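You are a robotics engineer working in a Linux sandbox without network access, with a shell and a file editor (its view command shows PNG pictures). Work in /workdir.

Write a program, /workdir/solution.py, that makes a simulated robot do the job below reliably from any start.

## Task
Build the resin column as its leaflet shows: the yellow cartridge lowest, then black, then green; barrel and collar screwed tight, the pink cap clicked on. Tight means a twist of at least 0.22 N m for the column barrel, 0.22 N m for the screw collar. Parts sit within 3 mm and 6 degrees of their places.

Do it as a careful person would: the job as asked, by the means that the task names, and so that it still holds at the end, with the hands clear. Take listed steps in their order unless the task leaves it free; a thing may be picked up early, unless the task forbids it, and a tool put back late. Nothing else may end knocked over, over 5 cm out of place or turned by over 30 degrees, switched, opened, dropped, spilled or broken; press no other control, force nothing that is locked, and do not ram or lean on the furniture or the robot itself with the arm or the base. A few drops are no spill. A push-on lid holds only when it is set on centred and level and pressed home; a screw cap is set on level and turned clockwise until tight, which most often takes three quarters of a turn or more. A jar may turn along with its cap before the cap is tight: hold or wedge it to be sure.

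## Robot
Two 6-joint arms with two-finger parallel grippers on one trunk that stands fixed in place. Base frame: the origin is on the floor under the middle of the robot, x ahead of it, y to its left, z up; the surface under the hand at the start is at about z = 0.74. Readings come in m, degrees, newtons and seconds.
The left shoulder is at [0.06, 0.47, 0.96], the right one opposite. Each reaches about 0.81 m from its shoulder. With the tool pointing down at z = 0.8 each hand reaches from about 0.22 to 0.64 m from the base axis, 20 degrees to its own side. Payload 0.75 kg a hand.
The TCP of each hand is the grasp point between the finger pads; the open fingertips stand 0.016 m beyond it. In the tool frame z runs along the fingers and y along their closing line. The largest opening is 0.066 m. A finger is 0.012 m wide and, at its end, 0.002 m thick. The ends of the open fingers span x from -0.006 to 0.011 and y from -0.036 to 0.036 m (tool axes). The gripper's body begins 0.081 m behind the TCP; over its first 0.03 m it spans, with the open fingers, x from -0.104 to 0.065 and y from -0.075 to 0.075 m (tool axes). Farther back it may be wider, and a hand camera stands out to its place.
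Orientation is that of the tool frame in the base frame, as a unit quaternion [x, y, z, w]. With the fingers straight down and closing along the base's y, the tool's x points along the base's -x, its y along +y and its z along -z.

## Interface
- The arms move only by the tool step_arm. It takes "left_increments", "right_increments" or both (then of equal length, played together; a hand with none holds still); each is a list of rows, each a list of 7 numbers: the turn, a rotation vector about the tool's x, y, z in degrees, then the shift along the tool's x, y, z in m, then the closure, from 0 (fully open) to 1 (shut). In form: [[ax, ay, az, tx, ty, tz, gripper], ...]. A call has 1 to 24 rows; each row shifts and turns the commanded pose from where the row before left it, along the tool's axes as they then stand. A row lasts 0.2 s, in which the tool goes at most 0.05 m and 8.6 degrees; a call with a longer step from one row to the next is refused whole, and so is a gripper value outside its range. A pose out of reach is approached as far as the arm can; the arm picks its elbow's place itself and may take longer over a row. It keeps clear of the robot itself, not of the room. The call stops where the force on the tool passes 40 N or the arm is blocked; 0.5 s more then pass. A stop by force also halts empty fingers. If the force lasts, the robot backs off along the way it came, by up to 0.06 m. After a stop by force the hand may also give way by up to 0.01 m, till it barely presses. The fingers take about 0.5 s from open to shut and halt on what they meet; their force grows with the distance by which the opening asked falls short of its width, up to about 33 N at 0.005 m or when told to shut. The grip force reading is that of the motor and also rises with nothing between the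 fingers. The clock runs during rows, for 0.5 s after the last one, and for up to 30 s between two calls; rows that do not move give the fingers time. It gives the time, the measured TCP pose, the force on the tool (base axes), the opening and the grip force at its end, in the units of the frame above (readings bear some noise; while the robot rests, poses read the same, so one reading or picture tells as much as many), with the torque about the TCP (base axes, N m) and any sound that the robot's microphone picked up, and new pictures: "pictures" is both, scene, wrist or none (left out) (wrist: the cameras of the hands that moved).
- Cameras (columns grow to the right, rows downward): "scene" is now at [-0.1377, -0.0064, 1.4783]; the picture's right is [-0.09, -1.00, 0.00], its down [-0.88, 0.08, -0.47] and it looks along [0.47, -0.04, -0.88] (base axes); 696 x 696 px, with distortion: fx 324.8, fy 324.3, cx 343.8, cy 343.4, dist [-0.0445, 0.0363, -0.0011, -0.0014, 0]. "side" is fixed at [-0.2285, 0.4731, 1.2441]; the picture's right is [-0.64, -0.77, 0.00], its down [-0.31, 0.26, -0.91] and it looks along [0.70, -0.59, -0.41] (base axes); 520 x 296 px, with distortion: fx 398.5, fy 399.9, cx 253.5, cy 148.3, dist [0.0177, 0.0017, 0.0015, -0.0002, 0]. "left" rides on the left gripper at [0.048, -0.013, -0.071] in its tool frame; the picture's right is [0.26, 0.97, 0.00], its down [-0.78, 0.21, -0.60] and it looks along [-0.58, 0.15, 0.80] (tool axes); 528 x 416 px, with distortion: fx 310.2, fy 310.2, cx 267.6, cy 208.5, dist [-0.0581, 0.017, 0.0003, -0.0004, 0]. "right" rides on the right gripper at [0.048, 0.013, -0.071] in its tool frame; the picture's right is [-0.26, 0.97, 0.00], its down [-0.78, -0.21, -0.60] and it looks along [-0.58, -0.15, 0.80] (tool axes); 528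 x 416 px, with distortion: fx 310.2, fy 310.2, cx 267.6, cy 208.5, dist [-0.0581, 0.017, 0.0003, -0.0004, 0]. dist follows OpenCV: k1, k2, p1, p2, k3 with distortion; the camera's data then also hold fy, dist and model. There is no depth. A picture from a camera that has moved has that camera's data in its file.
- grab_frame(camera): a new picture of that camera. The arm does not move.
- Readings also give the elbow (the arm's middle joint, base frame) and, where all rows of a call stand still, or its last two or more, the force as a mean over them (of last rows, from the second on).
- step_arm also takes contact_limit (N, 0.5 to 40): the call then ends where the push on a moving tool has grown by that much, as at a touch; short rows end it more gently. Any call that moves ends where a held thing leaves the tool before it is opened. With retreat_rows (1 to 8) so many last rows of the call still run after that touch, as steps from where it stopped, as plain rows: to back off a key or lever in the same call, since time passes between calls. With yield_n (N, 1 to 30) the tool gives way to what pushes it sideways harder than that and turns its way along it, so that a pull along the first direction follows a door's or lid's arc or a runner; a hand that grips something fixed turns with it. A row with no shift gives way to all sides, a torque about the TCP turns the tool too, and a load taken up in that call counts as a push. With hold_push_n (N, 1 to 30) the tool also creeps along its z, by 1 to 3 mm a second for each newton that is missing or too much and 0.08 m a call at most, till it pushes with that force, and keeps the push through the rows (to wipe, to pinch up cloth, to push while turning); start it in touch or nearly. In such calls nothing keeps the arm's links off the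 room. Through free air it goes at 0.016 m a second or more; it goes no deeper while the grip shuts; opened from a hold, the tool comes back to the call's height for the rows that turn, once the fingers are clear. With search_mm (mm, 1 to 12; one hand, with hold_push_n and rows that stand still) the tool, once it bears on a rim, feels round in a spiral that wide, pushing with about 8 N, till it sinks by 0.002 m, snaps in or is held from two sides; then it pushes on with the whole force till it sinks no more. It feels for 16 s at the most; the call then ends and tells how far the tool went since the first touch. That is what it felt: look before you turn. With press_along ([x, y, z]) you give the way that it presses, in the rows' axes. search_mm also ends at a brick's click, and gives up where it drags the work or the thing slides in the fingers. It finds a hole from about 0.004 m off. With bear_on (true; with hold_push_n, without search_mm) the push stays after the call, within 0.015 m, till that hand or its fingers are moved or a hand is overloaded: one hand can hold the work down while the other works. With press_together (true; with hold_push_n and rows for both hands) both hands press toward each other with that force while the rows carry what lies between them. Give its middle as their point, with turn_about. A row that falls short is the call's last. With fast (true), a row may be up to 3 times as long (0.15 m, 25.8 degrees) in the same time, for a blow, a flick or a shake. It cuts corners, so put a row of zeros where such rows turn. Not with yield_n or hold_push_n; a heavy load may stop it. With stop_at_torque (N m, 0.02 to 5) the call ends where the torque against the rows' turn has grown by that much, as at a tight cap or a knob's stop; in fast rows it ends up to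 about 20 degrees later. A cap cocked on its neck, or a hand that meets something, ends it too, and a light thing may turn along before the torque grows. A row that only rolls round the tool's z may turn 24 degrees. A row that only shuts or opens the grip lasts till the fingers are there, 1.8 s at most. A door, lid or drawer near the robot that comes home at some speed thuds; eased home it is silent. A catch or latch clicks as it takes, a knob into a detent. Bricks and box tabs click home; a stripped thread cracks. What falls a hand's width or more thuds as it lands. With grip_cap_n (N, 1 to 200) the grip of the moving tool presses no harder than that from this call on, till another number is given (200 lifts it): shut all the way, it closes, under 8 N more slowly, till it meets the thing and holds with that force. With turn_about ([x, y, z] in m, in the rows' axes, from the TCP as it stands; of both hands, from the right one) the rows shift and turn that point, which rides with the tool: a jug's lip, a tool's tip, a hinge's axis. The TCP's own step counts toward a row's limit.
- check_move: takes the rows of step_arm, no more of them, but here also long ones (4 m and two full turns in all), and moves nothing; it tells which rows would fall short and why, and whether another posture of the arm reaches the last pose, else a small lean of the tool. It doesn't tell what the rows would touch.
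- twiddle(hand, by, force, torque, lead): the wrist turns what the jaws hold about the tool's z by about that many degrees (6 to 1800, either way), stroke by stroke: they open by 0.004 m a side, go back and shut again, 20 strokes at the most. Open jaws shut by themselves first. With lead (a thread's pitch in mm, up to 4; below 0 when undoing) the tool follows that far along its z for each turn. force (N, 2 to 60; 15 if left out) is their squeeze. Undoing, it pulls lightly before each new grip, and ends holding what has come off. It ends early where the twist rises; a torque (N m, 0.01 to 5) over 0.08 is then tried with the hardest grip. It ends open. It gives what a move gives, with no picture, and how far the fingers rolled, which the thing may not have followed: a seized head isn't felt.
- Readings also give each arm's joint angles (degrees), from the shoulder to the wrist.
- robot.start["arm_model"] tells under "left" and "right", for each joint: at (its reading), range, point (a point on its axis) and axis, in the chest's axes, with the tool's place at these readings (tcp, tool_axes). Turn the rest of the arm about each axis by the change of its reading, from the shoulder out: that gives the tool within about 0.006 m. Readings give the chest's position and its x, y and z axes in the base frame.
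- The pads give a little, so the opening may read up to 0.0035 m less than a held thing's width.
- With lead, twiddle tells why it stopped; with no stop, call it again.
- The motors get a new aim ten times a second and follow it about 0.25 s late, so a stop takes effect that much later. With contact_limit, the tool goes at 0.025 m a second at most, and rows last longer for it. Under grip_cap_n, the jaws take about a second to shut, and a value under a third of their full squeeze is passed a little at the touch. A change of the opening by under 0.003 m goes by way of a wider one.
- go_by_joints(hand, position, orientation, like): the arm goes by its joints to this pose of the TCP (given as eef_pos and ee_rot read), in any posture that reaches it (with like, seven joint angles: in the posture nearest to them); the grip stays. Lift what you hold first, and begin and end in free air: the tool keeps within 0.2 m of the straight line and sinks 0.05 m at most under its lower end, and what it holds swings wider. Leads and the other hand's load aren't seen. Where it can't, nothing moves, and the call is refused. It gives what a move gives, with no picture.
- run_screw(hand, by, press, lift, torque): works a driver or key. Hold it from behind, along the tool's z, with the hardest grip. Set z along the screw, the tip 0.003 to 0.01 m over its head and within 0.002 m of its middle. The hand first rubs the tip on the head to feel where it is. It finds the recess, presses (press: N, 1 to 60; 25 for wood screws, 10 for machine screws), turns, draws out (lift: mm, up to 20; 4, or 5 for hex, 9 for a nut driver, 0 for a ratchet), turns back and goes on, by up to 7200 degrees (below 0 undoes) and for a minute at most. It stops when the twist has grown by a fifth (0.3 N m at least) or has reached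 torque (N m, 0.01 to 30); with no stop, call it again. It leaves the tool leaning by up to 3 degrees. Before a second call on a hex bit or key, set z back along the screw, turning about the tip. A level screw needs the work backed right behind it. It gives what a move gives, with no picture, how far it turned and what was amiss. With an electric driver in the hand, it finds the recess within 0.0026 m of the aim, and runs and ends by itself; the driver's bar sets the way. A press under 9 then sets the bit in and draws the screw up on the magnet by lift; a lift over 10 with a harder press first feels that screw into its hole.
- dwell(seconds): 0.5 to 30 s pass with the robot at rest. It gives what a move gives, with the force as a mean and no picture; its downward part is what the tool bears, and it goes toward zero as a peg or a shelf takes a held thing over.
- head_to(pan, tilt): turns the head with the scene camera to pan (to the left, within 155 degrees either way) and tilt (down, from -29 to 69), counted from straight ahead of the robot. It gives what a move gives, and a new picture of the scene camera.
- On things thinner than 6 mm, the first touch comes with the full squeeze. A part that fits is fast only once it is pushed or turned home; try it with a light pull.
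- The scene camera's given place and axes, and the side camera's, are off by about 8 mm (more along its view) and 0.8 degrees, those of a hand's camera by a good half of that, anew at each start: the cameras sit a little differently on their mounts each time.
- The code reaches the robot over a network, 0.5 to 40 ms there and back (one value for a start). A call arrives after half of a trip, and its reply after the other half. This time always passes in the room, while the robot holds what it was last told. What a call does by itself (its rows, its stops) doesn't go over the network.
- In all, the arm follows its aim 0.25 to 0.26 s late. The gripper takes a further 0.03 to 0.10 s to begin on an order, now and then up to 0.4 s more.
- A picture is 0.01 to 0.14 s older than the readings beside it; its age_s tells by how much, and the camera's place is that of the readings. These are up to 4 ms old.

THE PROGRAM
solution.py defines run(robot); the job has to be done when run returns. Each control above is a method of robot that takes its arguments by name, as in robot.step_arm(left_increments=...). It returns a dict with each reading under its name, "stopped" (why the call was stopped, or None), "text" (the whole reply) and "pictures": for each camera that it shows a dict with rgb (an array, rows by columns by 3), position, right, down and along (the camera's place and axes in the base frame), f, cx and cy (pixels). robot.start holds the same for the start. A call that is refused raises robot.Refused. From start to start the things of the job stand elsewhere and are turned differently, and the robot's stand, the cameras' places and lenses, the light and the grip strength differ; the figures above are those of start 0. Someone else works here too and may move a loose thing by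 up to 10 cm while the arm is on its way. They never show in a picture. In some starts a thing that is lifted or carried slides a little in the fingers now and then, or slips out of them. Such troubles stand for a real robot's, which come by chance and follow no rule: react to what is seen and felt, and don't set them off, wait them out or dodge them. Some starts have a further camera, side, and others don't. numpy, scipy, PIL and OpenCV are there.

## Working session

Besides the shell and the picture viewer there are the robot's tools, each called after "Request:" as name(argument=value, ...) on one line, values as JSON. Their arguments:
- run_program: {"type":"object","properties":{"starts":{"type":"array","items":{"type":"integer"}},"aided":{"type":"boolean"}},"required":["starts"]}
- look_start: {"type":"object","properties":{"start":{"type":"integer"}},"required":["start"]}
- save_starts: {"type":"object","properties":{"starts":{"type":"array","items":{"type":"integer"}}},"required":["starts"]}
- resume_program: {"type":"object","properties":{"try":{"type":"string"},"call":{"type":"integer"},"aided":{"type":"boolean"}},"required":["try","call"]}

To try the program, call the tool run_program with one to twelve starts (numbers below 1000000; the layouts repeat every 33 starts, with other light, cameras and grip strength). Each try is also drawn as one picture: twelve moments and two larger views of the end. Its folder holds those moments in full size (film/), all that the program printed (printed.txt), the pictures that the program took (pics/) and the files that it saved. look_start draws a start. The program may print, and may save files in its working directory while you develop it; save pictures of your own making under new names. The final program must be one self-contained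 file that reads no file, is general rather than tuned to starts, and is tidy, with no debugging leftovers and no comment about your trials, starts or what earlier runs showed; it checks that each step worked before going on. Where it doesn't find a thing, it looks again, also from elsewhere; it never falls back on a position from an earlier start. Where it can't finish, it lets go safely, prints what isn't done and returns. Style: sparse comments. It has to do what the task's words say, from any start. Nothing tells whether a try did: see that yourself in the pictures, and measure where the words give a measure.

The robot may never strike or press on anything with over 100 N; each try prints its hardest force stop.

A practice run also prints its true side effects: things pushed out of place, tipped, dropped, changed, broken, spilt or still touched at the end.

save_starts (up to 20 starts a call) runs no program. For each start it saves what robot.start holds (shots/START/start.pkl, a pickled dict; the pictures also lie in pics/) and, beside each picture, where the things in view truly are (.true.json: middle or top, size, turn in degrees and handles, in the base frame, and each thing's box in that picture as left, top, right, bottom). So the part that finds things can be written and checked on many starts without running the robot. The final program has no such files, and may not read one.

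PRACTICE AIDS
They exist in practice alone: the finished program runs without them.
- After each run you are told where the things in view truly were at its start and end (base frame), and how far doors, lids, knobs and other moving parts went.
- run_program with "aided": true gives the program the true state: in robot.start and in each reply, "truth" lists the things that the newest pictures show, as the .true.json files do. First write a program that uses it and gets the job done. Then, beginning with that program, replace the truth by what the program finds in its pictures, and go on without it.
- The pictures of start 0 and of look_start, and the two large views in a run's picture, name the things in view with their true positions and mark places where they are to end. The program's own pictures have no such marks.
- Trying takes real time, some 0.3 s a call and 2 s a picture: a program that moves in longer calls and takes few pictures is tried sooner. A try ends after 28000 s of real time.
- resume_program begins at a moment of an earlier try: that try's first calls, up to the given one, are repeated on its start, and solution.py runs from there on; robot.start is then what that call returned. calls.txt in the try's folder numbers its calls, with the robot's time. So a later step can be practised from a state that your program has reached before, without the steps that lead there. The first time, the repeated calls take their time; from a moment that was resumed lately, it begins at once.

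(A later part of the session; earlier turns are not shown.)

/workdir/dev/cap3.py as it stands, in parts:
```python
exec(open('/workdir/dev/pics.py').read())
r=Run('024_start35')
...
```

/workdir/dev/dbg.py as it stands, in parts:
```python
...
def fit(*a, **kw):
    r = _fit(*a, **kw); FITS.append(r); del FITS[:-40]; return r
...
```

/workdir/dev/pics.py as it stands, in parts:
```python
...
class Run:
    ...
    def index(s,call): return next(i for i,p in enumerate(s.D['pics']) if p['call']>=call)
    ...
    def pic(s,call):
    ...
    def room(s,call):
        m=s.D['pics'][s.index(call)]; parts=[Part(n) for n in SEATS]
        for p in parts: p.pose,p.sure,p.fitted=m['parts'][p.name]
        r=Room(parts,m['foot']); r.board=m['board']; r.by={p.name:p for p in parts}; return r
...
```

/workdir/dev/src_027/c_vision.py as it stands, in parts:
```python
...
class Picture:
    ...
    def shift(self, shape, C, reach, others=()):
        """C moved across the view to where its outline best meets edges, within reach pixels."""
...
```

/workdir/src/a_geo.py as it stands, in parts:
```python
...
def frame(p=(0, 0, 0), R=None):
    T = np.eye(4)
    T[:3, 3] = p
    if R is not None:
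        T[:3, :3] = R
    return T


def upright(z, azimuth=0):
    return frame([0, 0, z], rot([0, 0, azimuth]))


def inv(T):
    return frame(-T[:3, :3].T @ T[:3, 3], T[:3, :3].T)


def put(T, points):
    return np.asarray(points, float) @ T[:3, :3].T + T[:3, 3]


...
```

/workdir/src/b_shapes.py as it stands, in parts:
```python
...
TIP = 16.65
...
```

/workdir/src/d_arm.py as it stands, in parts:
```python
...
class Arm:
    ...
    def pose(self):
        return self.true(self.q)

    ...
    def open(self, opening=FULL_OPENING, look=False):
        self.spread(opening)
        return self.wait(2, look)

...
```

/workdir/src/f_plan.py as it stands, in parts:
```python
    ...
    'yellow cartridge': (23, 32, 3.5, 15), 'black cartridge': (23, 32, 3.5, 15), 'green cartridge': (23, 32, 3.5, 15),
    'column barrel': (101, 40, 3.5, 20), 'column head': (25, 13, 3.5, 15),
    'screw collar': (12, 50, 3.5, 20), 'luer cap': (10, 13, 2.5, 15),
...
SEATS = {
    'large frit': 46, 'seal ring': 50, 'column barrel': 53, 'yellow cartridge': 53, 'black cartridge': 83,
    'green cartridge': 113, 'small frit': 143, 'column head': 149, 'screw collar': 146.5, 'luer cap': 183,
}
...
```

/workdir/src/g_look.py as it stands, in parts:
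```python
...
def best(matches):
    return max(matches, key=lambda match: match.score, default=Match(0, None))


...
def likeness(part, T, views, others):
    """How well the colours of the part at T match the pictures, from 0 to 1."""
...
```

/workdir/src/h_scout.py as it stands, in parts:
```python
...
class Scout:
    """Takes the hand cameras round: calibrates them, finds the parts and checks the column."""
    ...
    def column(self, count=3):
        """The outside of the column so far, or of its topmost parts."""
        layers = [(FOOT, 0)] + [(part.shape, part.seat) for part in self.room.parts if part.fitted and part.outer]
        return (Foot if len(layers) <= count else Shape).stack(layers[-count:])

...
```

```bash
cd /workdir && cat src/g_look.py src/h_scout.py
```

```text
CELL = 2.5


def best(matches):
    return max(matches, key=lambda match: match.score, default=Match(0, None))


def plane(T, xs, ys):
    return put(T, np.stack(np.meshgrid(np.arange(*xs, CELL), np.arange(*ys, CELL), [0], indexing='ij'), -1)[:, :, 0])


def stencil(reach):
    k = np.arange(-int(reach / CELL) - 2, int(reach / CELL) + 3) * CELL
    return np.meshgrid(k, k, indexing='ij')


def average(image, weights):
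    return cv2.filter2D(image.astype(np.float32), -1, (weights / weights.sum()).astype(np.float32))


def ring_votes(rgb, radius):
    a, b = stencil(radius)
    r = np.hypot(a, b) + 1e-6
    ring = np.exp(-((r - radius) / CELL) ** 2)
    kernels = np.array([(b / r) ** 2 - .3, 2 * a * b / r ** 2, (a / r) ** 2 - .3]) * ring / ring.sum()
    return sum(cv2.filter2D(s, -1, k.astype(np.float32)) for s, k in zip(slopes(rgb, .7), kernels))


def peaks(score, grid, count):
    score, spots = score.copy(), []
    for _ in range(count):
        spots.append(grid[np.unravel_index(score.argmax(), score.shape)])
        score[np.linalg.norm(grid[..., :2] - spots[-1][:2], axis=-1) < 20] = -1
    return spots


def apart(points, distance):
    kept = []
    for point in points:
        if all(np.linalg.norm((point - other)[:2]) > distance for other in kept):
            kept.append(point)
    return kept


def find_foot(picture, around, reach, shape=FOOT):
    """The foot within reach of a point: a dark square with a bright ring over it."""
    grid = plane(frame(around), (-reach - 100, reach + 100), (-reach - 100, reach + 100))
    plate, rim = (np.log(picture.sample(picture.pixels(put(inv(picture.pose), grid + z * UP))[0]).mean(2) + 6)
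                  for z in (PLATE_TOP, RIM))
    r = np.hypot(*stencil(95))
    dark = average(plate, abs(r - 85) < 8) - average(plate, abs(r - 46) < 6)
    bright = average(rim, abs(r - 22) < 3) - average(rim, abs(r - 31) < 3)
    inside = picture.shows(put(inv(picture.pose), grid + RIM * UP))[1] & (np.linalg.norm(grid - around, axis=-1) < reach)
    return best(fit(shape, [picture], frame(spot, rot([0, 0, yaw])), [8, 8, 2, .1, .1, 8], (5, 3, 2))
                for spot in peaks((bright + dark.clip(None, .3)) * inside, grid, 4) for yaw in range(-36, 46, 12))


def board_grey(pictures, board):
    grid, samples = plane(board, (-150, 90), (-250, 250))[::4, ::4].reshape(-1, 3), []
    for picture in pictures:
        uv, ok = picture.shows(put(inv(picture.pose), grid))
        samples.append(picture.sample(uv[None])[0, ok])
    return np.median(np.concatenate(samples), 0)


def likeness(part, T, views, others):
    """How well the colours of the part at T match the pictures, from 0 to 1."""
    points, normals = part.shape.skin
    lid = np.isin(points[:, 2], (0, part.shape.height)) & (part.shape is CARTRIDGE)
    sums = np.zeros((2, 2))
    for picture in views:
        C = inv(picture.pose) @ T
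        eye = inv(C)[:3, 3]
        uv, ok = picture.shows(put(C, points), others=others)
        ok &= ((unit(eye - points) * normals).sum(1) > .25) & ~part.shape.hides(points + .1 * normals, eye, 0)
        match = np.where(lid, picture.painted(uv[None], 'white')[0], picture.painted(uv[None], part.paint)[0])
        sums += [[match[ok & kind].sum(), (ok & kind).sum()] for kind in (~lid, lid)]
    return ((sums[:, 0] + [.5, 4]) / (sums[:, 1] + [3, 4])).prod()


def overflow(part, T, views):
    """The share of the silhouette round which the part's colour goes on."""
    shares = [0]
    for picture in views:
        uv, ok = picture.pixels(put(inv(picture.pose) @ T, part.shape.rims))
        if ok.all():
            hull = cv2.convexHull(uv.astype(np.float32))[:, 0]
            sides = np.roll(hull, -1, 0) - hull
            outside = hull + sides / 2 + 2.5 * unit(sides)[:, ::-1] * [1, -1]
            shares.append(np.average(picture.painted(outside[None], part.paint)[0], weights=np.hypot(*sides.T)))
    return sum(shares) / max(1, len(shares) - 1)


def marked(shape, T, views):
    """The weight of evidence that the shape's marks are where the pose puts them."""
    total = 0
    for picture, (light, dark, contrast) in product(views, shape.marks):
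        C, tones, ok = inv(picture.pose) @ T, [], True
        eye = inv(C)[:3, 3]
        for r, z in (light, dark):
            points = circle(r, z, 16)[0]
            normals = circle(1, 0, 16)[0] if 0 < z < shape.height else np.sign(z - 1) * UP
            uv, shown = picture.shows(put(C, points))
            ok &= shown & ((unit(eye - points) * normals).sum(1) > .3)
            tones.append(picture.sample(uv[None], picture.tones)[0, :, 2])
        total += ((tones[0] - tones[1]) / contrast - .5).clip(-.5, .5)[ok].sum()
    return total


class Finder:
    """Finds loose parts in pictures of the hand cameras."""

    def __init__(self, room):
        self.room = room

    def others(self, part, point):
        near = [(p.shape, p.pose) for p in self.room.parts
                if p is not part and p.pose is not None and not p.thin and np.linalg.norm(p.centre - point) < 150]
        return [(PEDESTAL, self.room.foot)] + near

    def candidates(self, part, views, near=None):
        """Places where the part's colour shows, and places where its top edge does."""
        grid = plane(self.room.board, (-260, 170), (-400, 400))
        grid[..., 2] = self.room.floor(grid) + 5 * part.thin
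        radius, height = part.shape.rings[0]
        r, size = np.hypot(*stencil(radius + 20)), part.shape.radius
        votes, weights = np.zeros((2, 2, *grid.shape[:2]))
        for picture, (k, z) in product(views, enumerate((min(height / 2, 15), height))):
            uv, ok = picture.shows(put(inv(picture.pose), grid + z * UP), others=[(PEDESTAL, self.room.foot)])
            weight = average(ok, r < size + 3) ** 2
            if k:
                vote = ring_votes(picture.sample(uv), radius)
            else:
                paint = picture.painted(uv, part.paint) * ok
                vote = average(paint, r < size) - 2.5 * average(paint, abs(r - size - 14) < 4)
            votes[k] += weight * vote
            weights[k] += weight
        taken = self.room.posts([part])
        free = (np.linalg.norm(grid[..., None, :2] - taken[:, :2], axis=-1) > taken[:, 2]).all(-1)
        x, y, _ = np.moveaxis(put(inv(self.room.board), grid), -1, 0)
        usual = (abs(x + 50) < 185) & (abs(y) < 270)
        likely = np.where(usual, 1, .4) if near is None else np.linalg.norm((grid - near)[..., :2], axis=-1) < 35
        return [peaks(score * free * likely, grid, 4) for score in votes / (weights + .7)]

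    def rested(self, part, point, R):
        T = frame(point, R) @ frame(-part.shape.middle)
        return frame((self.room.floor(point) - put(T, part.shape.rims)[:, 2].min()) * UP) @ T

    def match(self, part, views, T, bands=(8, 5, 3, 2), sway=15, rise=6):
        others = self.others(part, T[:3, 3])
        agreement, T = fit(part.shape, views, T, [6, 6, rise, sway, sway, .01], bands, others)
        rims = put(T, part.shape.rims)
        afloat, sunk = ((rims[:, 2] - self.room.floor(rims, margin)).min() for margin in (4, -4))
        afloat *= self.room.off_axis(T[:3, 3]) > 25
        resting = np.exp(-(max(afloat - 3 - 10 * part.thin, -sunk - 3, 0) / 5) ** 2)
        colours = np.sqrt(likeness(part, T, views, others)) * (1 - overflow(part, T, views) * (part.paint != 'clear'))
        return Match(agreement * colours * resting, T)

    def seeing(self, views, point):
        probes = point + circle(15, 15, 8)[0]
        return [p for p in views if p.shows(put(inv(p.pose), probes))[1].sum() >= 4][-5:]

    def standing(self, part, views, point):
        views = self.seeing(views, point)
        return best(self.match(part, views, frame(lift * UP) @ self.rested(part, point, np.eye(3)), sway=.1)
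                    for lift in [0, 10][:1 + part.thin])

    def any_way(self, part, views, point, nudges=20):
        """The best of all ways to lie, lean or stand near the point."""
        views, shape = self.seeing(views, point), part.shape
        if not views:
            return best([])
        band = int(np.clip(2600 / np.linalg.norm(views[-1].pose[:3, 3] - point), 6, 18))
        bands = (band, band // 2, 4)
        axes = [(0, 0), (0, 180), *product(range(0, 360, 45), (25, 55, 120)), *product(range(0, 360, 30), [90])]
        rough = [self.match(part, views[-3:], self.rested(part, point, rot([0, 0, yaw]) @ rot([0, tilt, 0])), bands)
                 for yaw, tilt in axes]
        found = best(self.match(part, views, m.pose, (6, 3, 2)) for m in sorted(rough, key=lambda m: -m.score)[:6])
        for nudge in np.random.default_rng(1).normal(size=(nudges, 6)) * [2.5, 2.5, 2, 15, 15, 0]:
            found = best([found, self.match(part, views, frame(nudge[:3]) @ shape.turned(found.pose, nudge[3:]), (9, 5, 2))])
        ends = [found.pose, shape.turned(found.pose, [0, 180, 0])]
        if shape.marks:
            return self.match(part, views, max(ends, key=lambda T: marked(shape, T, views)), (3, 2))
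        if part.thin or shape is CARTRIDGE:
            outward = unit(point - self.room.foot[:3, 3])  # a part that has toppled off the board points away from it
            return found._replace(pose=max(ends, key=lambda T: T[:3, 2] @ (3 * UP + outward)))
        return found

    def closely(self, part, views, point):
        """The part's pose near a point, from close pictures."""
        spots = [spots[0] for spots in self.candidates(part, views, point)]
        found = best(self.any_way(part, views, spot) for spot in apart([*spots, point], 3))
        if found.pose is not None:
            found = best([found, self.any_way(part, views, put(found.pose, part.shape.middle))])
        return found

    def follow_up(self, part, views):
        """The part's pose in the pictures taken on the way to it."""
        picture, middle = views[-1], part.shape.middle
        eye = picture.pose[:3, 3]
        ray = put(picture.pose @ picture.shift(part.shape, inv(picture.pose) @ part.pose, 25), middle) - eye
        shifted = frame(eye + ray * (part.centre[2] - eye[2]) / ray[2] - part.centre) @ part.pose
        sway, rise = (.3, 1.5) if tilt_of(part.pose) < 1 else (2, 3)
        rise *= min(1, part.shape.radius / 20)
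        return best(self.match(part, views, T, (6, 3, 2), sway, rise) for T in (part.pose, shifted))

    @property
    def casing(self):
        return [(PEDESTAL, self.room.foot)] + [(p.shape, p.pose) for p in self.room.parts if p.fitted and p.outer]

    def mounted(self, part, picture, T):
        """The part's pose near T, on the column."""
        agreement, T = fit(part.shape, [picture], T, [.7, .7, 3, 4, 4, .01], (4, 2), self.casing)
        return Match(agreement * np.sqrt(likeness(part, T, [picture], self.casing)), T)

    def dropped_in(self, part, picture, T):
        """Whether a disc's colour shows at T, inside the column, and no higher up."""
        return likeness(part, T, [picture], self.casing) > .3 and overflow(part, T, [picture]) < .15


# Views of the foot: distance, swing, tilt and roll. Views of the board: x, y (to the arm's side), swing and tilt.
FOOT_VIEWS = [(260, 0, 0, 0), (150, 0, 5, 0), (150, 40, 20, 0), (150, 0, 15, 70), (150, 0, 30, 0), (150, -40, 20, 0),
              (150, 0, 15, -70)]
SURVEY = [(-30, 150, 0, -15), (-200, 70, 0, -5), (-160, 180, 50, -20), (-160, 240, 0, -5)]
WIDER_SURVEY = [(60, 60, 0, 10), (-170, 0, 30, 10), (-150, 340, 0, -15), (50, 280, 0, 0)]
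PLAINEST_FIRST = ['red', 'blue', 'yellow', 'green', 'pink', 'black', 'cream', 'clear', 'white']


class Scout:
    """Takes the hand cameras round: calibrates them, finds the parts and checks the column."""

    def __init__(self, robot, arms, room):
        self.robot, self.arms, self.room = robot, arms, room
        self.finder = Finder(room)
        self.active, self.overview = None, []

    def park(self, arm):
        T = frame([330, arm.side * 400, 1030], lean(-15 * arm.side, 10))
        arm.go(*([T] if self.room.foot is None else self.room.route(arm, T)), speed=220)

    def use(self, arm):
        if self.active not in (None, arm):
            self.park(self.active)
        self.active = arm

    def nearest(self, point):
        return min(self.arms, key=lambda arm: np.linalg.norm(point - SHOULDER[arm.name]) - 120 * (arm is self.active))

    def view(self, arm, target, distance, swing=0, tilt=0, roll=0):
        """A hand camera's picture of the target, from as near to the asked side as the arm gets."""
        self.use(arm)
        posts, balls = self.room.posts(), hand_spheres(FULL_OPENING)
        strays = [part for part in self.room.parts if not part.sure]
        for farther, more in sorted(product(range(0, 300, 10), range(0, 60, 5)), key=lambda c: c[0] + 4 * c[1]):
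            R = lean(bearing(arm.name, target) + swing, min(tilt + more, 35)) @ rot([0, 0, roll])
            C = frame(R=R) @ arm.mount
            T = frame(target - C[:3, :3] @ [0, -.2, 1] * (distance + farther) - C[:3, 3], R)
            if (stretch(arm.name, T) < 588 and allowed(arm.joints(T))
                    and min(self.room.clearance(arm, T, balls, posts, strays)[:2]) > 20):
                return arm.go(*self.room.route(arm, T), speed=200, look=True)
        return arm.wait(look=True)

    def survey(self, arm, views):
        return [self.view(arm, put(self.room.board, [x, arm.side * y, 0]), 300, arm.side * swing, tilt)
                for x, y, swing, tilt in views]

    def spot_foot(self):
        found = best([])
        for pan, tilt in ((0, 50), (-20, 42), (20, 42), (0, 60)):
            picture = Picture(self.robot.head_to(pan=pan, tilt=tilt)['pictures']['scene'])
            found = best([found, find_foot(picture, np.array([520, 0, TABLE + BOARD]), 330)])
            if found.score > .75:
                break
        return frame([*found.pose[:2, 3], TABLE + BOARD], rot([0, 0, unstep(found.pose)[5]]))

    def calibrate(self, arm, calibration):
        """Shows the arm's camera its own fingers and then the foot; tells whether the sightings agree."""
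        self.use(arm)
        picture = arm.go(frame([560, arm.side * 330, 1130], lean(-10 * arm.side, 55)), speed=220, look=True)
        calibration.add(picture, picture.fingers, 30)
        picture = arm.open(36, look=True)
        calibration.add(picture, picture.fingers, 30)
        arm.spread()
        pictures, seen = [], 0
        for view in FOOT_VIEWS:
            pictures.append(self.view(arm, put(self.room.foot, [0, 0, 45]), *view))
            seen += calibration.add(pictures[-1], FOOT, (80, 50, 50, 15)[min(seen, 3)])
            self.room.foot = self.room.board = calibration.foot
            if len(pictures) - seen > 2:
                return False
        self.overview += pictures[:1] + self.survey(arm, SURVEY)
        return calibration.misfit < 4

    def get_bearings(self):
        for arm in self.arms:
            arm.errors = np.zeros(12)
            self.park(arm)
        self.room.foot = self.room.board = self.spot_foot()
        calibration, self.active, self.overview = Calibration(self.arms, self.room.foot), None, []
        if not all(self.calibrate(arm, calibration) for arm in self.arms):
            raise Setback("the column's foot is not to be found")
        for arm in self.arms:
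            arm.grey = board_grey([picture for picture in self.overview if picture.arm is arm], self.room.board)

    def take_stock(self):
        parts = self.room.parts
        for part in sorted(parts, key=lambda part: (PLAINEST_FIRST.index(part.paint), -part.shape.radius)):
            spots = np.concatenate(self.finder.candidates(part, self.overview))
            found = best(self.finder.standing(part, self.overview, spot) for spot in spots)
            if found.score > .45 and self.room.flat(found.pose, part.shape.radius + 4):
                self.place(part, found.pose)
        for part in sorted(parts, key=lambda part: -part.shape.height):
            if not part.sure:
                self.locate(part)
        self.room.rails = np.array([[*part.centre[:2], 25] for part in parts if part.thin])

    def place(self, part, T):
        if tilt_of(T) < 4:
            T = frame(T[:3, 3])
        rims = put(T, part.shape.rims)
        sunk = (self.room.floor(rims, -4) - rims[:, 2]).max()
        part.pose, part.sure = frame(max(sunk, 0) * UP) @ levelled(T), True

    def searches(self, part):
        """Ever wider sets of pictures to look for a part in."""
        if part.pose is None:
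            yield self.overview
        else:
            spot, part.pose = np.r_[part.centre[:2], self.room.board[2, 3]], None
            arm = self.nearest(spot)
            yield [self.view(arm, spot, 280, swing, -15) for swing in (-30, 30)]
        for views in (SURVEY, WIDER_SURVEY, SURVEY):
            arms = sorted(self.arms, key=lambda arm: arm is not self.active)
            yield [picture for arm in arms for picture in self.survey(arm, views)]

    def locate(self, part):
        for views, credible in zip(self.searches(part), (.25, .22, .18, .18)):
            spots = apart(np.concatenate(self.finder.candidates(part, views)), 10)
            guesses = sorted((self.finder.any_way(part, views, spot, 0) for spot in spots), key=lambda m: -m.score)
            for spot in apart([put(m.pose, part.shape.middle) for m in guesses if m.score > .08], 25)[:3]:
                arm = self.nearest(spot)
                close = [self.view(arm, spot, 140, swing, tilt) for swing, tilt in ((-50, 0), (0, -25), (50, 0))]
                found = self.finder.closely(part, close, spot)
                if found.score > credible:
                    return self.place(part, found.pose)
        raise Missing('the %s is not to be found' % part.name)

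    def column(self, count=3):
        """The outside of the column so far, or of its topmost parts."""
        layers = [(FOOT, 0)] + [(part.shape, part.seat) for part in self.room.parts if part.fitted and part.outer]
        return (Foot if len(layers) <= count else Shape).stack(layers[-count:])

    def face_column(self, part):
        """A picture of the part's place in the column, and the foot's pose as that picture has it."""
        arm, shape = self.nearest(self.room.foot[:3, 3]), self.column(4)
        height = part.seat + min(part.shape.height, 60) * (.5 if part.outer else 1)
        for _ in range(3):
            foot = self.room.foot
            picture = self.view(arm, put(foot, height * UP), 160, tilt=-15 if part.thin else 15)
            shifted = picture.pose @ picture.shift(shape, inv(picture.pose) @ foot, 25)
            found = best(fit(shape, [picture], T, [5, 5, .3, .05, .05, 3], prior=foot) for T in (foot, shifted))
            if found.score > .35:
                if span(foot, found.pose)[0] > 2:
                    self.room.move_foot(found.pose)
                return picture, found.pose
            found = find_foot(self.view(arm, put(foot, 45 * UP), 330, tilt=-10), foot[:3, 3], 130, self.column(4))
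            if found.score > .5:
                self.room.move_foot(found.pose)
        raise Setback('the column is not where it was')

    def inspect(self, part):
        """The part's pose in or on the column, from the foot's axis; None if it is not there."""
        picture, foot = self.face_column(part)
        axis = frame(foot[:3, 3])
        if part.thin and self.finder.dropped_in(part, picture, axis @ upright(part.seat)):
            return upright(part.seat)
        heights = np.arange(part.mouth - 6 if part.thin else part.seat, part.mouth + 4, 3)
        found = best(self.finder.mounted(part, picture, axis @ upright(z)) for z in heights)
        return inv(axis) @ found.pose if found.score > .16 else None
```

```bash
cd /workdir && cat dev/dbg.py dev/why.sh dev/pics.py dev/off.py dev/sub.py dev/mkresume.py; ls dev data runs | head -150
```

```text
import pickle, sys, time, traceback
np.set_printoptions(precision=2, suppress=True, linewidth=200)
LOGF = open('log.txt', 'w')
DATA = dict(pics=[], plays=[])
TRUTH = {}
STATE = dict(calls=0, clock=0., job=None, verbose=0)
TN = {'yellow cartridge': 'resin cartridge', 'black cartridge': 'carbon cartridge', 'green cartridge': 'guard cartridge'}


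def log(*a):
    print('[%d %.0f]' % (STATE['calls'], STATE['clock']), *[round(float(x), 2) if isinstance(x, (float, np.floating)) else x for x in a], file=LOGF, flush=True)


def truth(name):
    t = TRUTH.get(TN.get(name, name))
    return 'T%s t%s z%s y%s @%d' % ([round(v * 1000) for v in t['centre']], t['tilt'], [round(v * 1000) for v in t['foot_top_z']], t['yaw'], t['call']) if t else ''


class Spy:
    def __init__(self, robot):
        self.robot, self.Refused = robot, robot.Refused
        self.start = robot.start
        self.see(robot.start)

    def see(self, r):
        STATE['clock'] = r.get('clock', STATE['clock'])
        for t in r.get('truth') or []:
            TRUTH[t['name']] = dict(t, call=STATE['calls'])
        extra = [l for l in r.get('text', '').split('\n') if l and not l.startswith(('clock', 'left', 'right', 'chest', 'head pan', 'stops so far')) and 'icture' not in l]
        if extra and STATE['calls']:
            log('   REPLY', ' | '.join(extra)[:300])

    def __getattr__(self, name):
        def call(**kw):
            r = getattr(self.robot, name)(**kw)
            STATE['calls'] += 1
            self.see(r)
            return r
        return call


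_init = Picture.__init__
def _picture(self, data, arm=None):
    _init(self, data, arm)
    self.call = STATE['calls']
    if arm:
        room = STATE['job'].room
        DATA['pics'].append(dict(call=self.call, arm=arm.name, q=self.q, opening=arm.opening, errors=arm.errors.copy(), grey=arm.grey,
                                 held=arm.held and arm.held.name, grasp=None if arm.held is None else arm.grasp.copy(),
                                 foot=room.foot, board=room.board, truth={k: v for k, v in TRUTH.items() if 'top' not in k},
                                 parts={p.name: (p.pose, p.sure, p.fitted) for p in room.parts}))
Picture.__init__ = _picture


def trace(cls, name, after=None, before=None):
    f = getattr(cls, name)
    def wrapped(self, *a, **kw):
        if before: before(self, *a, **kw)
        r = f(self, *a, **kw)
        if after: after(self, r, *a, **kw)
        return r
    setattr(cls, name, wrapped)


def pose_text(T):
    return 'none' if T is None else '%s tilt %.1f' % (T[:3, 3].round(1), tilt_of(T))
def off(h):
    T = inv(frame(h.axis[:3, 3])) @ h.arm.pose @ h.arm.grasp
    return np.r_[T[:3, 3], np.degrees(T[:2, 2])]
def felt(arm):
    return 'F%s M%s roll %.2f open %.1f' % (arm.reply[arm.name + '_force'], arm.reply[arm.name + '_wrist_torque'], arm.roll_torque, arm.opening)
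def found_text(part, m):
    return '%.2f %s' % (m.score, 'none' if m.pose is None else '%s tilt %.1f' % (put(m.pose, part.shape.middle).round(1), tilt_of(m.pose)))

trace(Scout, 'spot_foot', lambda s, r: log('scene foot', pose_text(r), truth('column foot')))
trace(Scout, 'calibrate', lambda s, r, arm, c: log('calibrated', arm.name, r, len(c.sightings), c.misfit, arm.errors, c.foot[:3, 3]))
trace(Scout, 'survey', lambda s, r, arm, v: log('survey', arm.name, [p.call for p in r]))
trace(Scout, 'place', lambda s, r, p, T: log('place', p.name, p.centre.round(1), 'tilt %.1f' % tilt_of(p.pose), truth(p.name)))
trace(Scout, 'locate', before=lambda s, p: log('LOCATE', p.name))
trace(Finder, 'closely', lambda s, r, p, v, pt: log('closely', p.name, pt.round(0), found_text(p, r), truth(p.name)))
trace(Finder, 'follow_up', lambda s, r, p, v: log('seen', p.name, found_text(p, r), (r.pose - p.pose)[:3, 3], truth(p.name)))
trace(Scout, 'face_column', lambda s, r, p: log('column', unstep(inv(s.room.foot) @ r[1]), s.room.foot[:3, 3], truth('column foot')))
MOUNTED = []
trace(Finder, 'mounted', lambda s, r, p, pic, T: MOUNTED.append('%.0f:%.2f' % (r.pose[2, 3] - s.room.foot[2, 3], r.score)))
trace(Scout, 'inspect', lambda s, r, p: log('inspect', p.name, pose_text(r), ' '.join(MOUNTED), truth(p.name)), lambda s, p: MOUNTED.clear())
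trace(Finder, 'dropped_in', lambda s, r, p, pic, T: log('dropped in', p.name, r, likeness(p, T, [pic], s.casing), overflow(p, T, [pic])))
def _shut_before(arm, *a, **kw): STATE['shut'] = arm.pose
trace(Arm, 'shut', lambda arm, r, f: log('shut', f, (arm.pose - STATE['shut'])[:3, 3], 'open %.1f' % arm.opening), _shut_before)
trace(Arm, 'settle', lambda arm, r, point, goal, *a: log('settle', r, STATE['calls'] - STATE['settle'], put(arm.pose, point) - goal), lambda *a: STATE.update(settle=STATE['calls']))
trace(Planner, 'plan', lambda s, r, p, **kw: (r is None or not kw.get('tall')) and log('PLAN', p.name, kw or '', r and '%s cost %.0f tilt %d az %d turn %.0f sweep %d %s' % (r.arm.name, r.cost, r.tilt, r.azimuth, r.turn, r.sweep, pose_text(r.spot))))
trace(Planner, 'any_pinch', lambda s, r, p: log('PINCH', p.name, r and (r[0].name, r[1][:3, 3].round(1), r[1][:3, 2], r[1][:3, 1]), p.pose[:3, 2]))
trace(Planner, 'firm_grip', lambda s, r, arm, p: log('firm', r[0], r[1]))
FITS = []
_fit = fit
def fit(*a, **kw):
    r = _fit(*a, **kw); FITS.append(r); del FITS[:-40]; return r
def _gauge_before(h, p): STATE['grasp'] = h.arm.grasp; FITS.clear()
trace(Hand, 'gauge', lambda h, r, p: log('gauge', unstep(inv(STATE['grasp']) @ h.arm.grasp), '%.2f/%.2f' % (FITS[0].score, best(FITS[1:]).score), 'z %.1f' % h.height, 'open %.1f' % h.arm.opening, truth(h.part.name)), _gauge_before)
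trace(Hand, 'align', lambda h, r, *z: log('align', (h.axis - h.room.foot)[:3, 3], FITS[-1].score))
trace(Hand, 'hover', lambda h, r, z, l: log('hover', z, off(h)))
trace(Hand, 'enter', lambda h, r, z: log('entered', z, off(h)))
trace(Hand, 'sink', lambda h, r, z: log('sunk', z, off(h), felt(h.arm)))
trace(Hand, 'swing', before=lambda h, a, b, f: log('stroke', h.part.turned, off(h), felt(h.arm), 'next', f))
for _n in ('twist', 'click'):
    trace(Hand, _n, lambda h, r, *a: (STATE.update(verbose=0), log('result', r and np.round(r, 2), h.part.fast)), lambda h, *a: STATE.update(verbose=h))
def _play_before(arm, *a, **kw): STATE['pose'], STATE['q'] = arm.pose, arm.q
def _play_after(arm, r, targets, *a, **kw):
    DATA['plays'].append(dict(call=STATE['calls'], arm=arm.name, q0=STATE['q'], q1=arm.q, targets=np.array(targets[-4:]), n=len(targets), held=arm.held and arm.held.name,
                              by=sys._getframe(2).f_code.co_name, joints=arm.reply[arm.name + '_joint angles']))
    if STATE['verbose'] and arm.held:
        log('  strain', off(STATE['verbose']), 'gave %.2f' % unstep(inv(STATE['pose']) @ arm.pose)[5], felt(arm))
trace(Arm, 'play', _play_after, _play_before)
trace(Arm, 'let_go', before=lambda arm: log('let go', arm.held.name))
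trace(Job, 'put_away', before=lambda s, arm: log('PUT AWAY', arm.held.name))
trace(Job, '__init__', lambda s, r, robot: STATE.update(job=s))
_setback = Setback.__init__
def _noted(self, *a): _setback(self, *a); STATE['verbose'] = 0; log('SETBACK', *a)
Setback.__init__ = _noted
_run = run


def run(robot):
    try:
        _run(Spy(robot))
    except Exception as e:
        log(traceback.format_exc()); print(repr(e)[:200])
    finally:
        log('END', *['\n   %s %s' % (p.name, truth(p.name)) for p in STATE['job'].parts])
        pickle.dump(DATA, open('data.pkl', 'wb'))
#!/bin/bash
# why.sh RUN [before] [after]: log lines round each setback
f=/workdir/data/$1/log.txt; [ -f $f ] || f=/workdir/runs/$1/log.txt
grep -v "shut\|settle True\|survey\| strain \|REPLY stopped" $f | grep -B${2:-4} -A${3:-3} "SETBACK" | sed 's/ z\[[0-9, ]*\] y[-0-9.]*//; s/  */ /g' | cut -c1-${4:-170}
exec(open('/workdir/dev/off.py').read())
from PIL import Image
import os
TN = {'yellow cartridge': 'resin cartridge', 'black cartridge': 'carbon cartridge', 'green cartridge': 'guard cartridge'}
def folder(name): return '/workdir/data/'+name if os.path.exists('/workdir/data/'+name) else '/workdir/runs/'+name
class Run:
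    def __init__(s, name):
        s.name=name; s.D=pickle.load(open(f'{folder(name)}/data.pkl','rb'))
        s.files=[f for f in sorted(glob.glob(f'{folder(name)}/pics/*.png'),key=lambda f:(int(f.split('/')[-1].split('_')[0]),f)) if '/000_' not in f and 'scene' not in f and 'side' not in f]
        if len(s.files)>len(s.D['pics']):
            keep=[]; it=iter(s.files)
            for m in s.D['pics']:
                c=(forward(m['arm'],m['q'])@step(MOUNT[m['arm']]))[:3,3]
                for f in it:
                    if m['arm'] in f and np.linalg.norm(np.array(json.load(open(f[:-3]+'json'))['position'])*1000-c)<2.5: keep.append(f); break
            s.files=keep
        s.log=open(f'{folder(name)}/log.txt').read().split('\n')
    def index(s,call): return next(i for i,p in enumerate(s.D['pics']) if p['call']>=call)
    def find(s,text,n=0): return s.calls(text)[n]
    def calls(s,text): return [int(l[1:].split()[0]) for l in s.log if text in l and l[0]=='[']
    def pic(s,call):
        i=s.index(call); m=s.D['pics'][i]; f=s.files[i]
        d=json.load(open(f[:-3]+'json')); d['rgb']=np.array(Image.open(f).convert('RGB'))
        arm=Arm.__new__(Arm); arm.name=m['arm']; arm.errors=m['errors']; arm.q=m['q']; arm.opening=m['opening']
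        arm.held=m['held'] and Part(m['held']); arm.grasp=m['grasp']; arm.grey=m.get('grey')
        if arm.grey is None and 'grey' in m:
            late=[p for p in s.D['pics'] if p['arm']==arm.name and p['grey'] is not None]
            if late: arm.grey=late[0]['grey']; arm.errors=late[0]['errors']
        p=Picture(d,arm); p.meta=m; p.file=f; return p
    def room(s,call):
        m=s.D['pics'][s.index(call)]; parts=[Part(n) for n in SEATS]
        for p in parts: p.pose,p.sure,p.fitted=m['parts'][p.name]
        r=Room(parts,m['foot']); r.board=m['board']; r.by={p.name:p for p in parts}; return r
def crop(p,c,half,size=400,im=None,sc=1):
    im=p.rgb[...,::-1].astype(np.uint8) if im is None else im
    M=np.array([[1,0,0],[0,1,0.]])*size/(2*half*sc); M[:,2]=size/2-(np.array(c)+.5)*size/(2*half)
    return cv2.warpAffine(im,M,(size,size),flags=cv2.INTER_CUBIC)
def around(p,point,mm=45,size=400,items=()):
    c=put(inv(p.pose),point); im=overlay(p,[(s,inv(p.pose)@T) for s,T in items],3) if items else None
    return crop(p,p.pixels(c)[0],mm*310/c[2],size,im,3 if items else 1)
import pickle,glob,json,sys,time
for _f in sorted(glob.glob('/workdir/src/[a-y]_*.py')): exec(compile(open(_f).read(),_f,'exec'))
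np.set_printoptions(precision=2,suppress=True,linewidth=200)
class Fake:
    def __init__(s,start): s.start=start
def overlay(pic,items,sc=2,im=None):
    if im is None: im=cv2.resize(pic.rgb[...,::-1].astype(np.uint8),None,fx=sc,fy=sc,interpolation=cv2.INTER_CUBIC)
    for shape,C in items:
        for u in pic.trace(shape,C)[1]: cv2.circle(im,tuple(np.round(((u+.5)*sc-.5)*16).astype(int)),14,(255,0,255),-1,cv2.LINE_AA,4)
    return im
def sheet(ims,cols,f='/tmp/a.png'):
    H=max(i.shape[0] for i in ims);W=max(i.shape[1] for i in ims)
    M=np.zeros((H*((len(ims)+cols-1)//cols),W*cols,3),np.uint8)
    for k,i in enumerate(ims): M[k//cols*H:k//cols*H+i.shape[0],k%cols*W:k%cols*W+i.shape[1]]=i
    cv2.imwrite(f,M)
def sub(f,a,b):
    f='/workdir/src/'+f if '/' not in f else f
    s=open(f).read(); assert s.count(a)==1,(f,a,s.count(a)); open(f,'w').write(s.replace(a,b))
# mkresume.py RUN CALL -> dev/state.py
import sys,pickle,base64,os
name,call=sys.argv[1],int(sys.argv[2])
f='/workdir/data/'+name if os.path.exists('/workdir/data/'+name) else '/workdir/runs/'+name
D=pickle.load(open(f+'/data.pkl','rb'))['pics']
m=next((p for p in D if p['call']>call),D[-1]); last=[p for p in D if p['call']<=call][-1]
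arms={}
for p in D:
    if p['grey'] is not None and p['arm'] not in arms: arms[p['arm']]=(p['errors'],p['grey'])
cal={p['arm']:p['errors'] for p in D}
for a in ('left','right'):
    if a not in arms: arms[a]=(cal[a],list(arms.values())[0][1])
first=next(p for p in D if all(v[0] is not None for v in p['parts'].values()))
rails=[[*first['parts'][n][0][:2,3],25] for n in ('large frit','seal ring','small frit')]
S=dict(arms=arms,foot=m['foot'],board=m['board'],parts=m['parts'],rails=rails,active=last['arm'],truth=m['truth'])
open('/workdir/dev/state.py','w').write('''

import base64
S = pickle.loads(base64.b64decode(%r))
def _build(job):
    for k, v in S['truth'].items(): TRUTH.setdefault(k, v)
    for arm in job.arms:
        arm.errors, arm.grey = S['arms'][arm.name]
        arm.anchor()
        if arm.name == S['active']: job.scout.active = arm
    job.room.foot, job.room.board, job.room.rails = S['foot'], S['board'], np.array(S['rails'])
    for p in job.parts:
        p.pose, p.sure, p.fitted = S['parts'][p.name]; p.fast = p.fitted
    job.assemble()
Job.build = _build
'''%base64.b64encode(pickle.dumps(S)))
data:
022_start11
022_start12
022_start13
022_start17
022_start20
022_start22
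022_start23
022_start25
022_start28
022_start30
022_start4
022_start7
023_start35
023_start4
024_start35
024_start4
027_start11
027_start12
027_start20
027_start25
027_start26
027_start4
029_start50
029_start54
029_start56
029_start59
029_start61
029_start64

dev:
a2.py
a3.py
boxpnp.py
cal1.py
cal2.py
cal3.py
cam.py
cap1.py
cap2.py
cap3.py
case.py
crop.py
dbg.py
dyn.py
e1.py
e10.py
e11.py
e12.py
e2.py
e3.py
e4.py
e5.py
e6.py
e7.py
e8.py
e9.py
fing.py
kin.py
lib0.py
mkresume.py
mont.py
off.py
pics.py
plan2.py
plantest.py
probe.py
prof.py
s1.py
src_020
src_022
src_024
src_027
state.py
sub.py
t1.py
t2.py
tq.py
trust.py
v1.py
vis.py
why.sh
x1.py
x2.py
x3.py
x4.py

runs:
003_start0
004_start28
005_start2
006_start2
007_start2
007_start35
008_start12
008_start30
008_start42
008_start9
009_start2
009_start35
009_start68
010_start35
010_start68
011_start2
011_start9
012_start9
013_start9
014_start2
014_start9
015_start2
015_start9
016_start9
017_start9
018_start2
019_start2
019_start3
019_start5
019_start9
020_start33
020_start35
020_start41
020_start48
021_start11
021_start12
021_start13
021_start17
021_start20
021_start22
021_start23
021_start25
021_start28
021_start30
021_start4
021_start7
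022_start11
022_start12
022_start13
022_start17
022_start20
022_start22
022_start23
022_start25
022_start28
022_start30
022_start4
022_start7
023_start35
023_start4
024_start35
024_start4
```

```bash
cd /workdir && cp -r src dev/src_029 && cat > /tmp/m1.py <<'EOF'
exec(open('/workdir/dev/pics.py').read())
import itertools
names=[n for n in sorted(os.listdir('data')) if n[:3] in('027','029')]
order=list(SEATS)
for n in names:
    R=Run(n)
    for l in R.log:
        if '] inspect' not in l: continue
        call=int(l[1:].split()[0]); name=next(k for k in SEATS if 'inspect '+k in l)
        if 'cartridge' not in name and name!='seal ring' and name!='column barrel': continue
        if name=='seal ring': continue
        p=R.pic(call); room=R.room(call); sc=Scout(None,[],room); shape=sc.column(4)
        foot=room.foot
        shifted = p.pose @ p.shift(shape, inv(p.pose) @ foot, 25)
        found = best(fit(shape, [p], T, [5, 5, .3, .05, .05, 3], prior=foot) for T in (foot, shifted))
        axis=frame(found.pose[:3,3]); out=[]
        for nm in (name,order[order.index(name)+1]):
            if 'cartridge' not in nm: continue
            part=room.by[nm]
            if nm!=name: room.by[name].fitted=True; room.by[name].pose=axis@upright(SEATS[name])
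            res=[]
            for z in np.arange(part.seat, part.mouth + 4, 3):
                a,T=fit(part.shape,[p],axis@upright(z),[.7,.7,3,4,4,.01],(4,2),sc.finder.casing)
                res.append((a,likeness(part,T,[p],sc.finder.casing),T[2,3]-axis[2,3]))
            res=np.array(res)
            at=res[abs(res[:,2]-part.seat)<2.5]; off=res[abs(res[:,2]-part.seat)>=2.5]
            f=lambda r: 'none' if not len(r) else '%.2f %.2f z%.0f'%tuple(r[np.argmax(r[:,0]*np.sqrt(r[:,1]+.12))])
            out.append('%s %s seat[%s] else[%s]'%('POS' if nm==name else 'NEG',nm[:6],f(at),f(off)))
        print(n,call,' | '.join(out))
EOF
python /tmp/m1.py 2>&1 | cut -c1-200
```

```text
027_start11 176 NEG yellow seat[0.19 0.01 z52] else[0.29 0.01 z119]
027_start11 202 NEG yellow seat[0.16 0.01 z52] else[0.27 0.02 z119]
027_start11 223 POS yellow seat[0.74 0.17 z54] else[0.31 0.17 z56] | NEG black  seat[0.29 0.01 z81] else[0.31 0.01 z133]
027_start11 245 POS black  seat[0.64 0.31 z82] else[0.26 0.31 z87] | NEG green  seat[0.28 0.05 z115] else[0.29 0.06 z119]
027_start11 282 POS green  seat[0.64 0.45 z113] else[0.32 0.26 z119]
027_start12 148 NEG yellow seat[none] else[0.26 0.02 z95]
027_start12 167 POS yellow seat[0.73 0.16 z53] else[0.29 0.19 z56] | NEG black  seat[0.27 0.01 z84] else[0.29 0.01 z87]
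027_start12 187 POS black  seat[0.64 0.23 z82] else[0.28 0.24 z86] | NEG green  seat[0.28 0.05 z115] else[0.26 0.06 z119]
027_start12 204 POS green  seat[0.62 0.24 z113] else[0.45 0.20 z116]
027_start20 223 NEG yellow seat[0.16 0.01 z52] else[0.28 0.01 z114]
027_start20 239 POS yellow seat[0.75 0.19 z53] else[0.26 0.23 z58] | NEG black  seat[0.26 0.01 z84] else[0.34 0.01 z114]
027_start20 258 POS black  seat[0.62 0.17 z82] else[0.31 0.17 z87] | NEG green  seat[0.28 0.04 z114] else[0.33 0.05 z121]
027_start20 278 POS green  seat[0.57 0.40 z114] else[0.47 0.25 z116]
027_start25 181 NEG yellow seat[0.16 0.01 z54] else[0.30 0.01 z132]
027_start25 204 POS yellow seat[0.60 0.15 z53] else[0.30 0.19 z58] | NEG black  seat[0.35 0.01 z83] else[0.34 0.00 z113]
027_start25 224 POS black  seat[0.66 0.17 z82] else[0.28 0.18 z86] | NEG green  seat[0.29 0.05 z115] else[0.31 0.05 z119]
027_start25 246 POS green  seat[0.66 0.27 z113] else[0.47 0.21 z116]
027_start4 185 NEG yellow seat[0.13 0.01 z52] else[0.29 0.02 z119]
027_start4 221 POS yellow seat[0.68 0.19 z53] else[0.24 0.22 z58] | NEG black  seat[0.20 0.01 z84] else[0.27 0.01 z114]
027_start4 303 POS black  seat[0.65 0.13 z83] else[0.27 0.03 z119] | NEG green  seat[0.25 0.04 z115] else[0.27 0.06 z119]
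027_start4 327 POS green  seat[0.58 0.40 z113] else[0.39 0.38 z116]
029_start50 131 NEG yellow seat[0.17 0.01 z55] else[0.31 0.02 z119]
029_start50 148 POS yellow seat[0.75 0.12 z53] else[0.33 0.13 z56] | NEG black  seat[0.32 0.01 z81] else[0.35 0.01 z88]
029_start50 205 POS black  seat[0.69 0.24 z83] else[0.28 0.22 z94] | NEG green  seat[0.29 0.05 z114] else[0.34 0.06 z121]
029_start50 221 POS green  seat[0.67 0.23 z113] else[0.38 0.11 z120]
029_start54 160 NEG yellow seat[0.28 0.01 z54] else[0.30 0.02 z101]
029_start54 216 NEG yellow seat[0.17 0.01 z53] else[0.31 0.01 z132]
029_start54 235 POS yellow seat[0.67 0.13 z53] else[0.27 0.14 z56] | NEG black  seat[0.33 0.01 z81] else[0.32 0.01 z88]
029_start54 251 POS black  seat[0.65 0.04 z83] else[0.30 0.03 z121] | NEG green  seat[0.28 0.06 z115] else[0.30 0.05 z121]
029_start56 150 NEG yellow seat[0.15 0.01 z52] else[0.29 0.02 z119]
029_start56 167 POS yellow seat[0.75 0.14 z53] else[0.29 0.16 z57] | NEG black  seat[0.31 0.01 z83] else[0.31 0.01 z87]
029_start56 201 POS black  seat[0.67 0.14 z83] else[0.30 0.05 z119] | NEG green  seat[0.26 0.05 z115] else[0.30 0.06 z119]
029_start56 222 POS green  seat[0.63 0.27 z113] else[0.39 0.12 z119]
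029_start59 135 NEG yellow seat[0.14 0.01 z52] else[0.28 0.02 z159]
029_start59 223 NEG yellow seat[0.13 0.01 z53] else[0.28 0.01 z131]
029_start59 246 POS yellow seat[0.68 0.31 z53] else[0.25 0.32 z58] | NEG black  seat[0.17 0.01 z83] else[0.27 0.03 z131]
029_start59 271 POS black  seat[0.65 0.26 z82] else[0.30 0.28 z86] | NEG green  seat[0.30 0.02 z114] else[0.33 0.03 z119]
029_start59 302 POS green  seat[0.64 0.26 z113] else[0.33 0.19 z119]
029_start61 156 NEG yellow seat[0.21 0.01 z53] else[0.32 0.02 z121]
029_start61 173 POS yellow seat[0.76 0.13 z53] else[0.31 0.16 z57] | NEG black  seat[0.34 0.01 z84] else[0.34 0.01 z121]
029_start61 189 POS black  seat[0.72 0.24 z83] else[0.25 0.23 z90] | NEG green  seat[0.28 0.05 z114] else[0.32 0.03 z132]
029_start61 209 POS green  seat[0.70 0.28 z113] else[0.40 0.14 z119]
029_start64 176 NEG yellow seat[0.15 0.01 z52] else[0.26 0.01 z104]
029_start64 193 POS yellow seat[0.72 0.21 z53] else[0.28 0.23 z57] | NEG black  seat[0.28 0.01 z82] else[0.32 0.01 z89]
029_start64 210 POS black  seat[0.65 0.08 z82] else[0.27 0.08 z87] | NEG green  seat[0.29 0.06 z115] else[0.27 0.05 z119]
029_start64 269 POS green  seat[0.58 0.35 z112] else[0.41 0.29 z116]
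```

```bash
cd /workdir && for n in data/027_* data/029_*; do grep "\] inspect" $n/log.txt | grep -v cartridge | python3 -c "
import sys,re
out=[]
for l in sys.stdin:
    nm=' '.join(l.split()[3:5]); sc=re.findall(r'(\d+):(\d\.\d\d)',l)
    if sc: 
        z,s=max(sc,key=lambda t:t[1]); out.append('%s %s:%s%s'%(nm.split()[1],z,s,' NONE' if ' none' in l else ''))
print('$n'[5:], ' | '.join(out))
"; done; grep -h "dropped in" data/027_*/log.txt data/029_*/log.txt | awk '{print $5,$6,$7,$8,$9}' | sort | column -c 200
```

```text
027_start11 barrel 53:0.54 | barrel 53:0.53 | head 150:0.58 | collar 147:0.68 | cap 184:0.56
027_start12 barrel 53:0.51 | head 149:0.63 | collar 147:0.75 | cap 183:0.61
027_start20 barrel 54:0.51 | head 149:0.69 | collar 148:0.64 | cap 183:0.58
027_start25 barrel 53:0.55 | head 149:0.70 | collar 147:0.76 | cap 184:0.62
027_start26 
027_start4 barrel 54:0.51 | head 149:0.57 | collar 147:0.66 | cap 183:0.58
029_start50 barrel 53:0.57 | head 149:0.71 | collar 147:0.74 | cap 183:0.66
029_start54 barrel 57:0.58 | barrel 53:0.54
029_start56 barrel 53:0.54 | head 149:0.64 | collar 147:0.76 | cap 184:0.66
029_start59 barrel 56:0.46 | barrel 53:0.47 | head 150:0.60 | collar 147:0.67 | cap 184:0.60
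029_start61 barrel 54:0.56 | head 150:0.69 | collar 148:0.70 | cap 183:0.64
029_start64 ring 56:0.39 | barrel 53:0.49 | head 148:0.63 | collar 147:0.75 | cap 183:0.63bash: column: command not found
```

```bash
cd /workdir && cat > /tmp/m2.py <<'EOF'
exec(open('/workdir/dev/pics.py').read())
names=[n for n in sorted(os.listdir('data')) if n[:3] in('027','029')]
for n in names:
    R=Run(n); P=R.D['pics']; out=[]
    for i,m in enumerate(P[:-1]):
        if m['held'] in ('large frit','seal ring','small frit') and P[i-1]['held']!=m['held']:
            js=[j for j in range(i,len(P)) if all(P[k]['held']==m['held'] for k in range(i,j+1))]
            g=P[js[-1]]['grasp']; g0=m['grasp']
            tips=lambda g: put(inv(g),[[x,0,TIP] for x in (0,6.7)])[:,2].min()
            out.append('%s %.1f->%.1f'%(m['held'][:5],tips(g0),tips(g)))
    print(n,' | '.join(out))
EOF
python /tmp/m2.py; grep -h "dropped in" data/027_*/log.txt data/029_*/log.txt | awk '{print $5,$7,$8,$9}' | sort | paste - - - - 
```

```text
027_start11 large 2.0->2.2 | seal  2.0->1.5 | small 2.5->1.0
027_start12 large 1.1->0.3 | seal  1.3->0.5 | small 1.1->1.1
027_start20 large 1.8->0.4 | seal  1.0->0.2 | small 1.9->0.8
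027_start25 large 2.1->1.5 | seal  1.6->0.0 | small 1.4->-0.1
027_start26 large 2.3->2.2 | seal  2.0->1.5
027_start4 large 2.3->1.7 | seal  0.8->-0.1 | small 2.1->0.6
029_start50 large 1.1->1.1 | seal  0.6->0.1 | small 1.9->3.6
029_start54 large 2.5->1.6 | seal  1.8->1.8 | seal  3.0->1.4
029_start56 large 1.8->1.2 | seal  1.3->0.3 | small 1.3->1.0
029_start59 large 2.2->2.2 | seal  1.9->2.0 | small 1.7->1.1
029_start61 large 1.9->1.2 | seal  1.9->0.5 | small 1.8->-0.5
029_start64 large 1.7->1.5 | seal  1.1->1.0 | small 2.2->1.5
large True 0.79 0.01	large True 0.82 0.0	large True 0.84 0.0	large True 0.86 0.0
large True 0.86 0.0	large True 0.86 0.01	large True 0.87 0.0	large True 0.87 0.0
large True 0.88 0.0	large True 0.88 0.0	large True 0.89 0.0	large True 0.89 0.0
seal False 0.75 0.16	seal True 0.75 0.0	seal True 0.82 0.0	seal True 0.84 0.0
seal True 0.85 0.0	seal True 0.85 0.01	seal True 0.85 0.08	seal True 0.86 0.0
seal True 0.86 0.0	seal True 0.87 0.0	seal True 0.88 0.0	seal True 0.88 0.0
seal True 0.88 0.01	small True 0.42 0.0	small True 0.47 0.0	small True 0.69 0.0
small True 0.73 0.0	small True 0.73 0.0	small True 0.74 0.0	small True 0.74 0.0
small True 0.84 0.0	small True 0.87 0.0	small True 0.89 0.0	
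```

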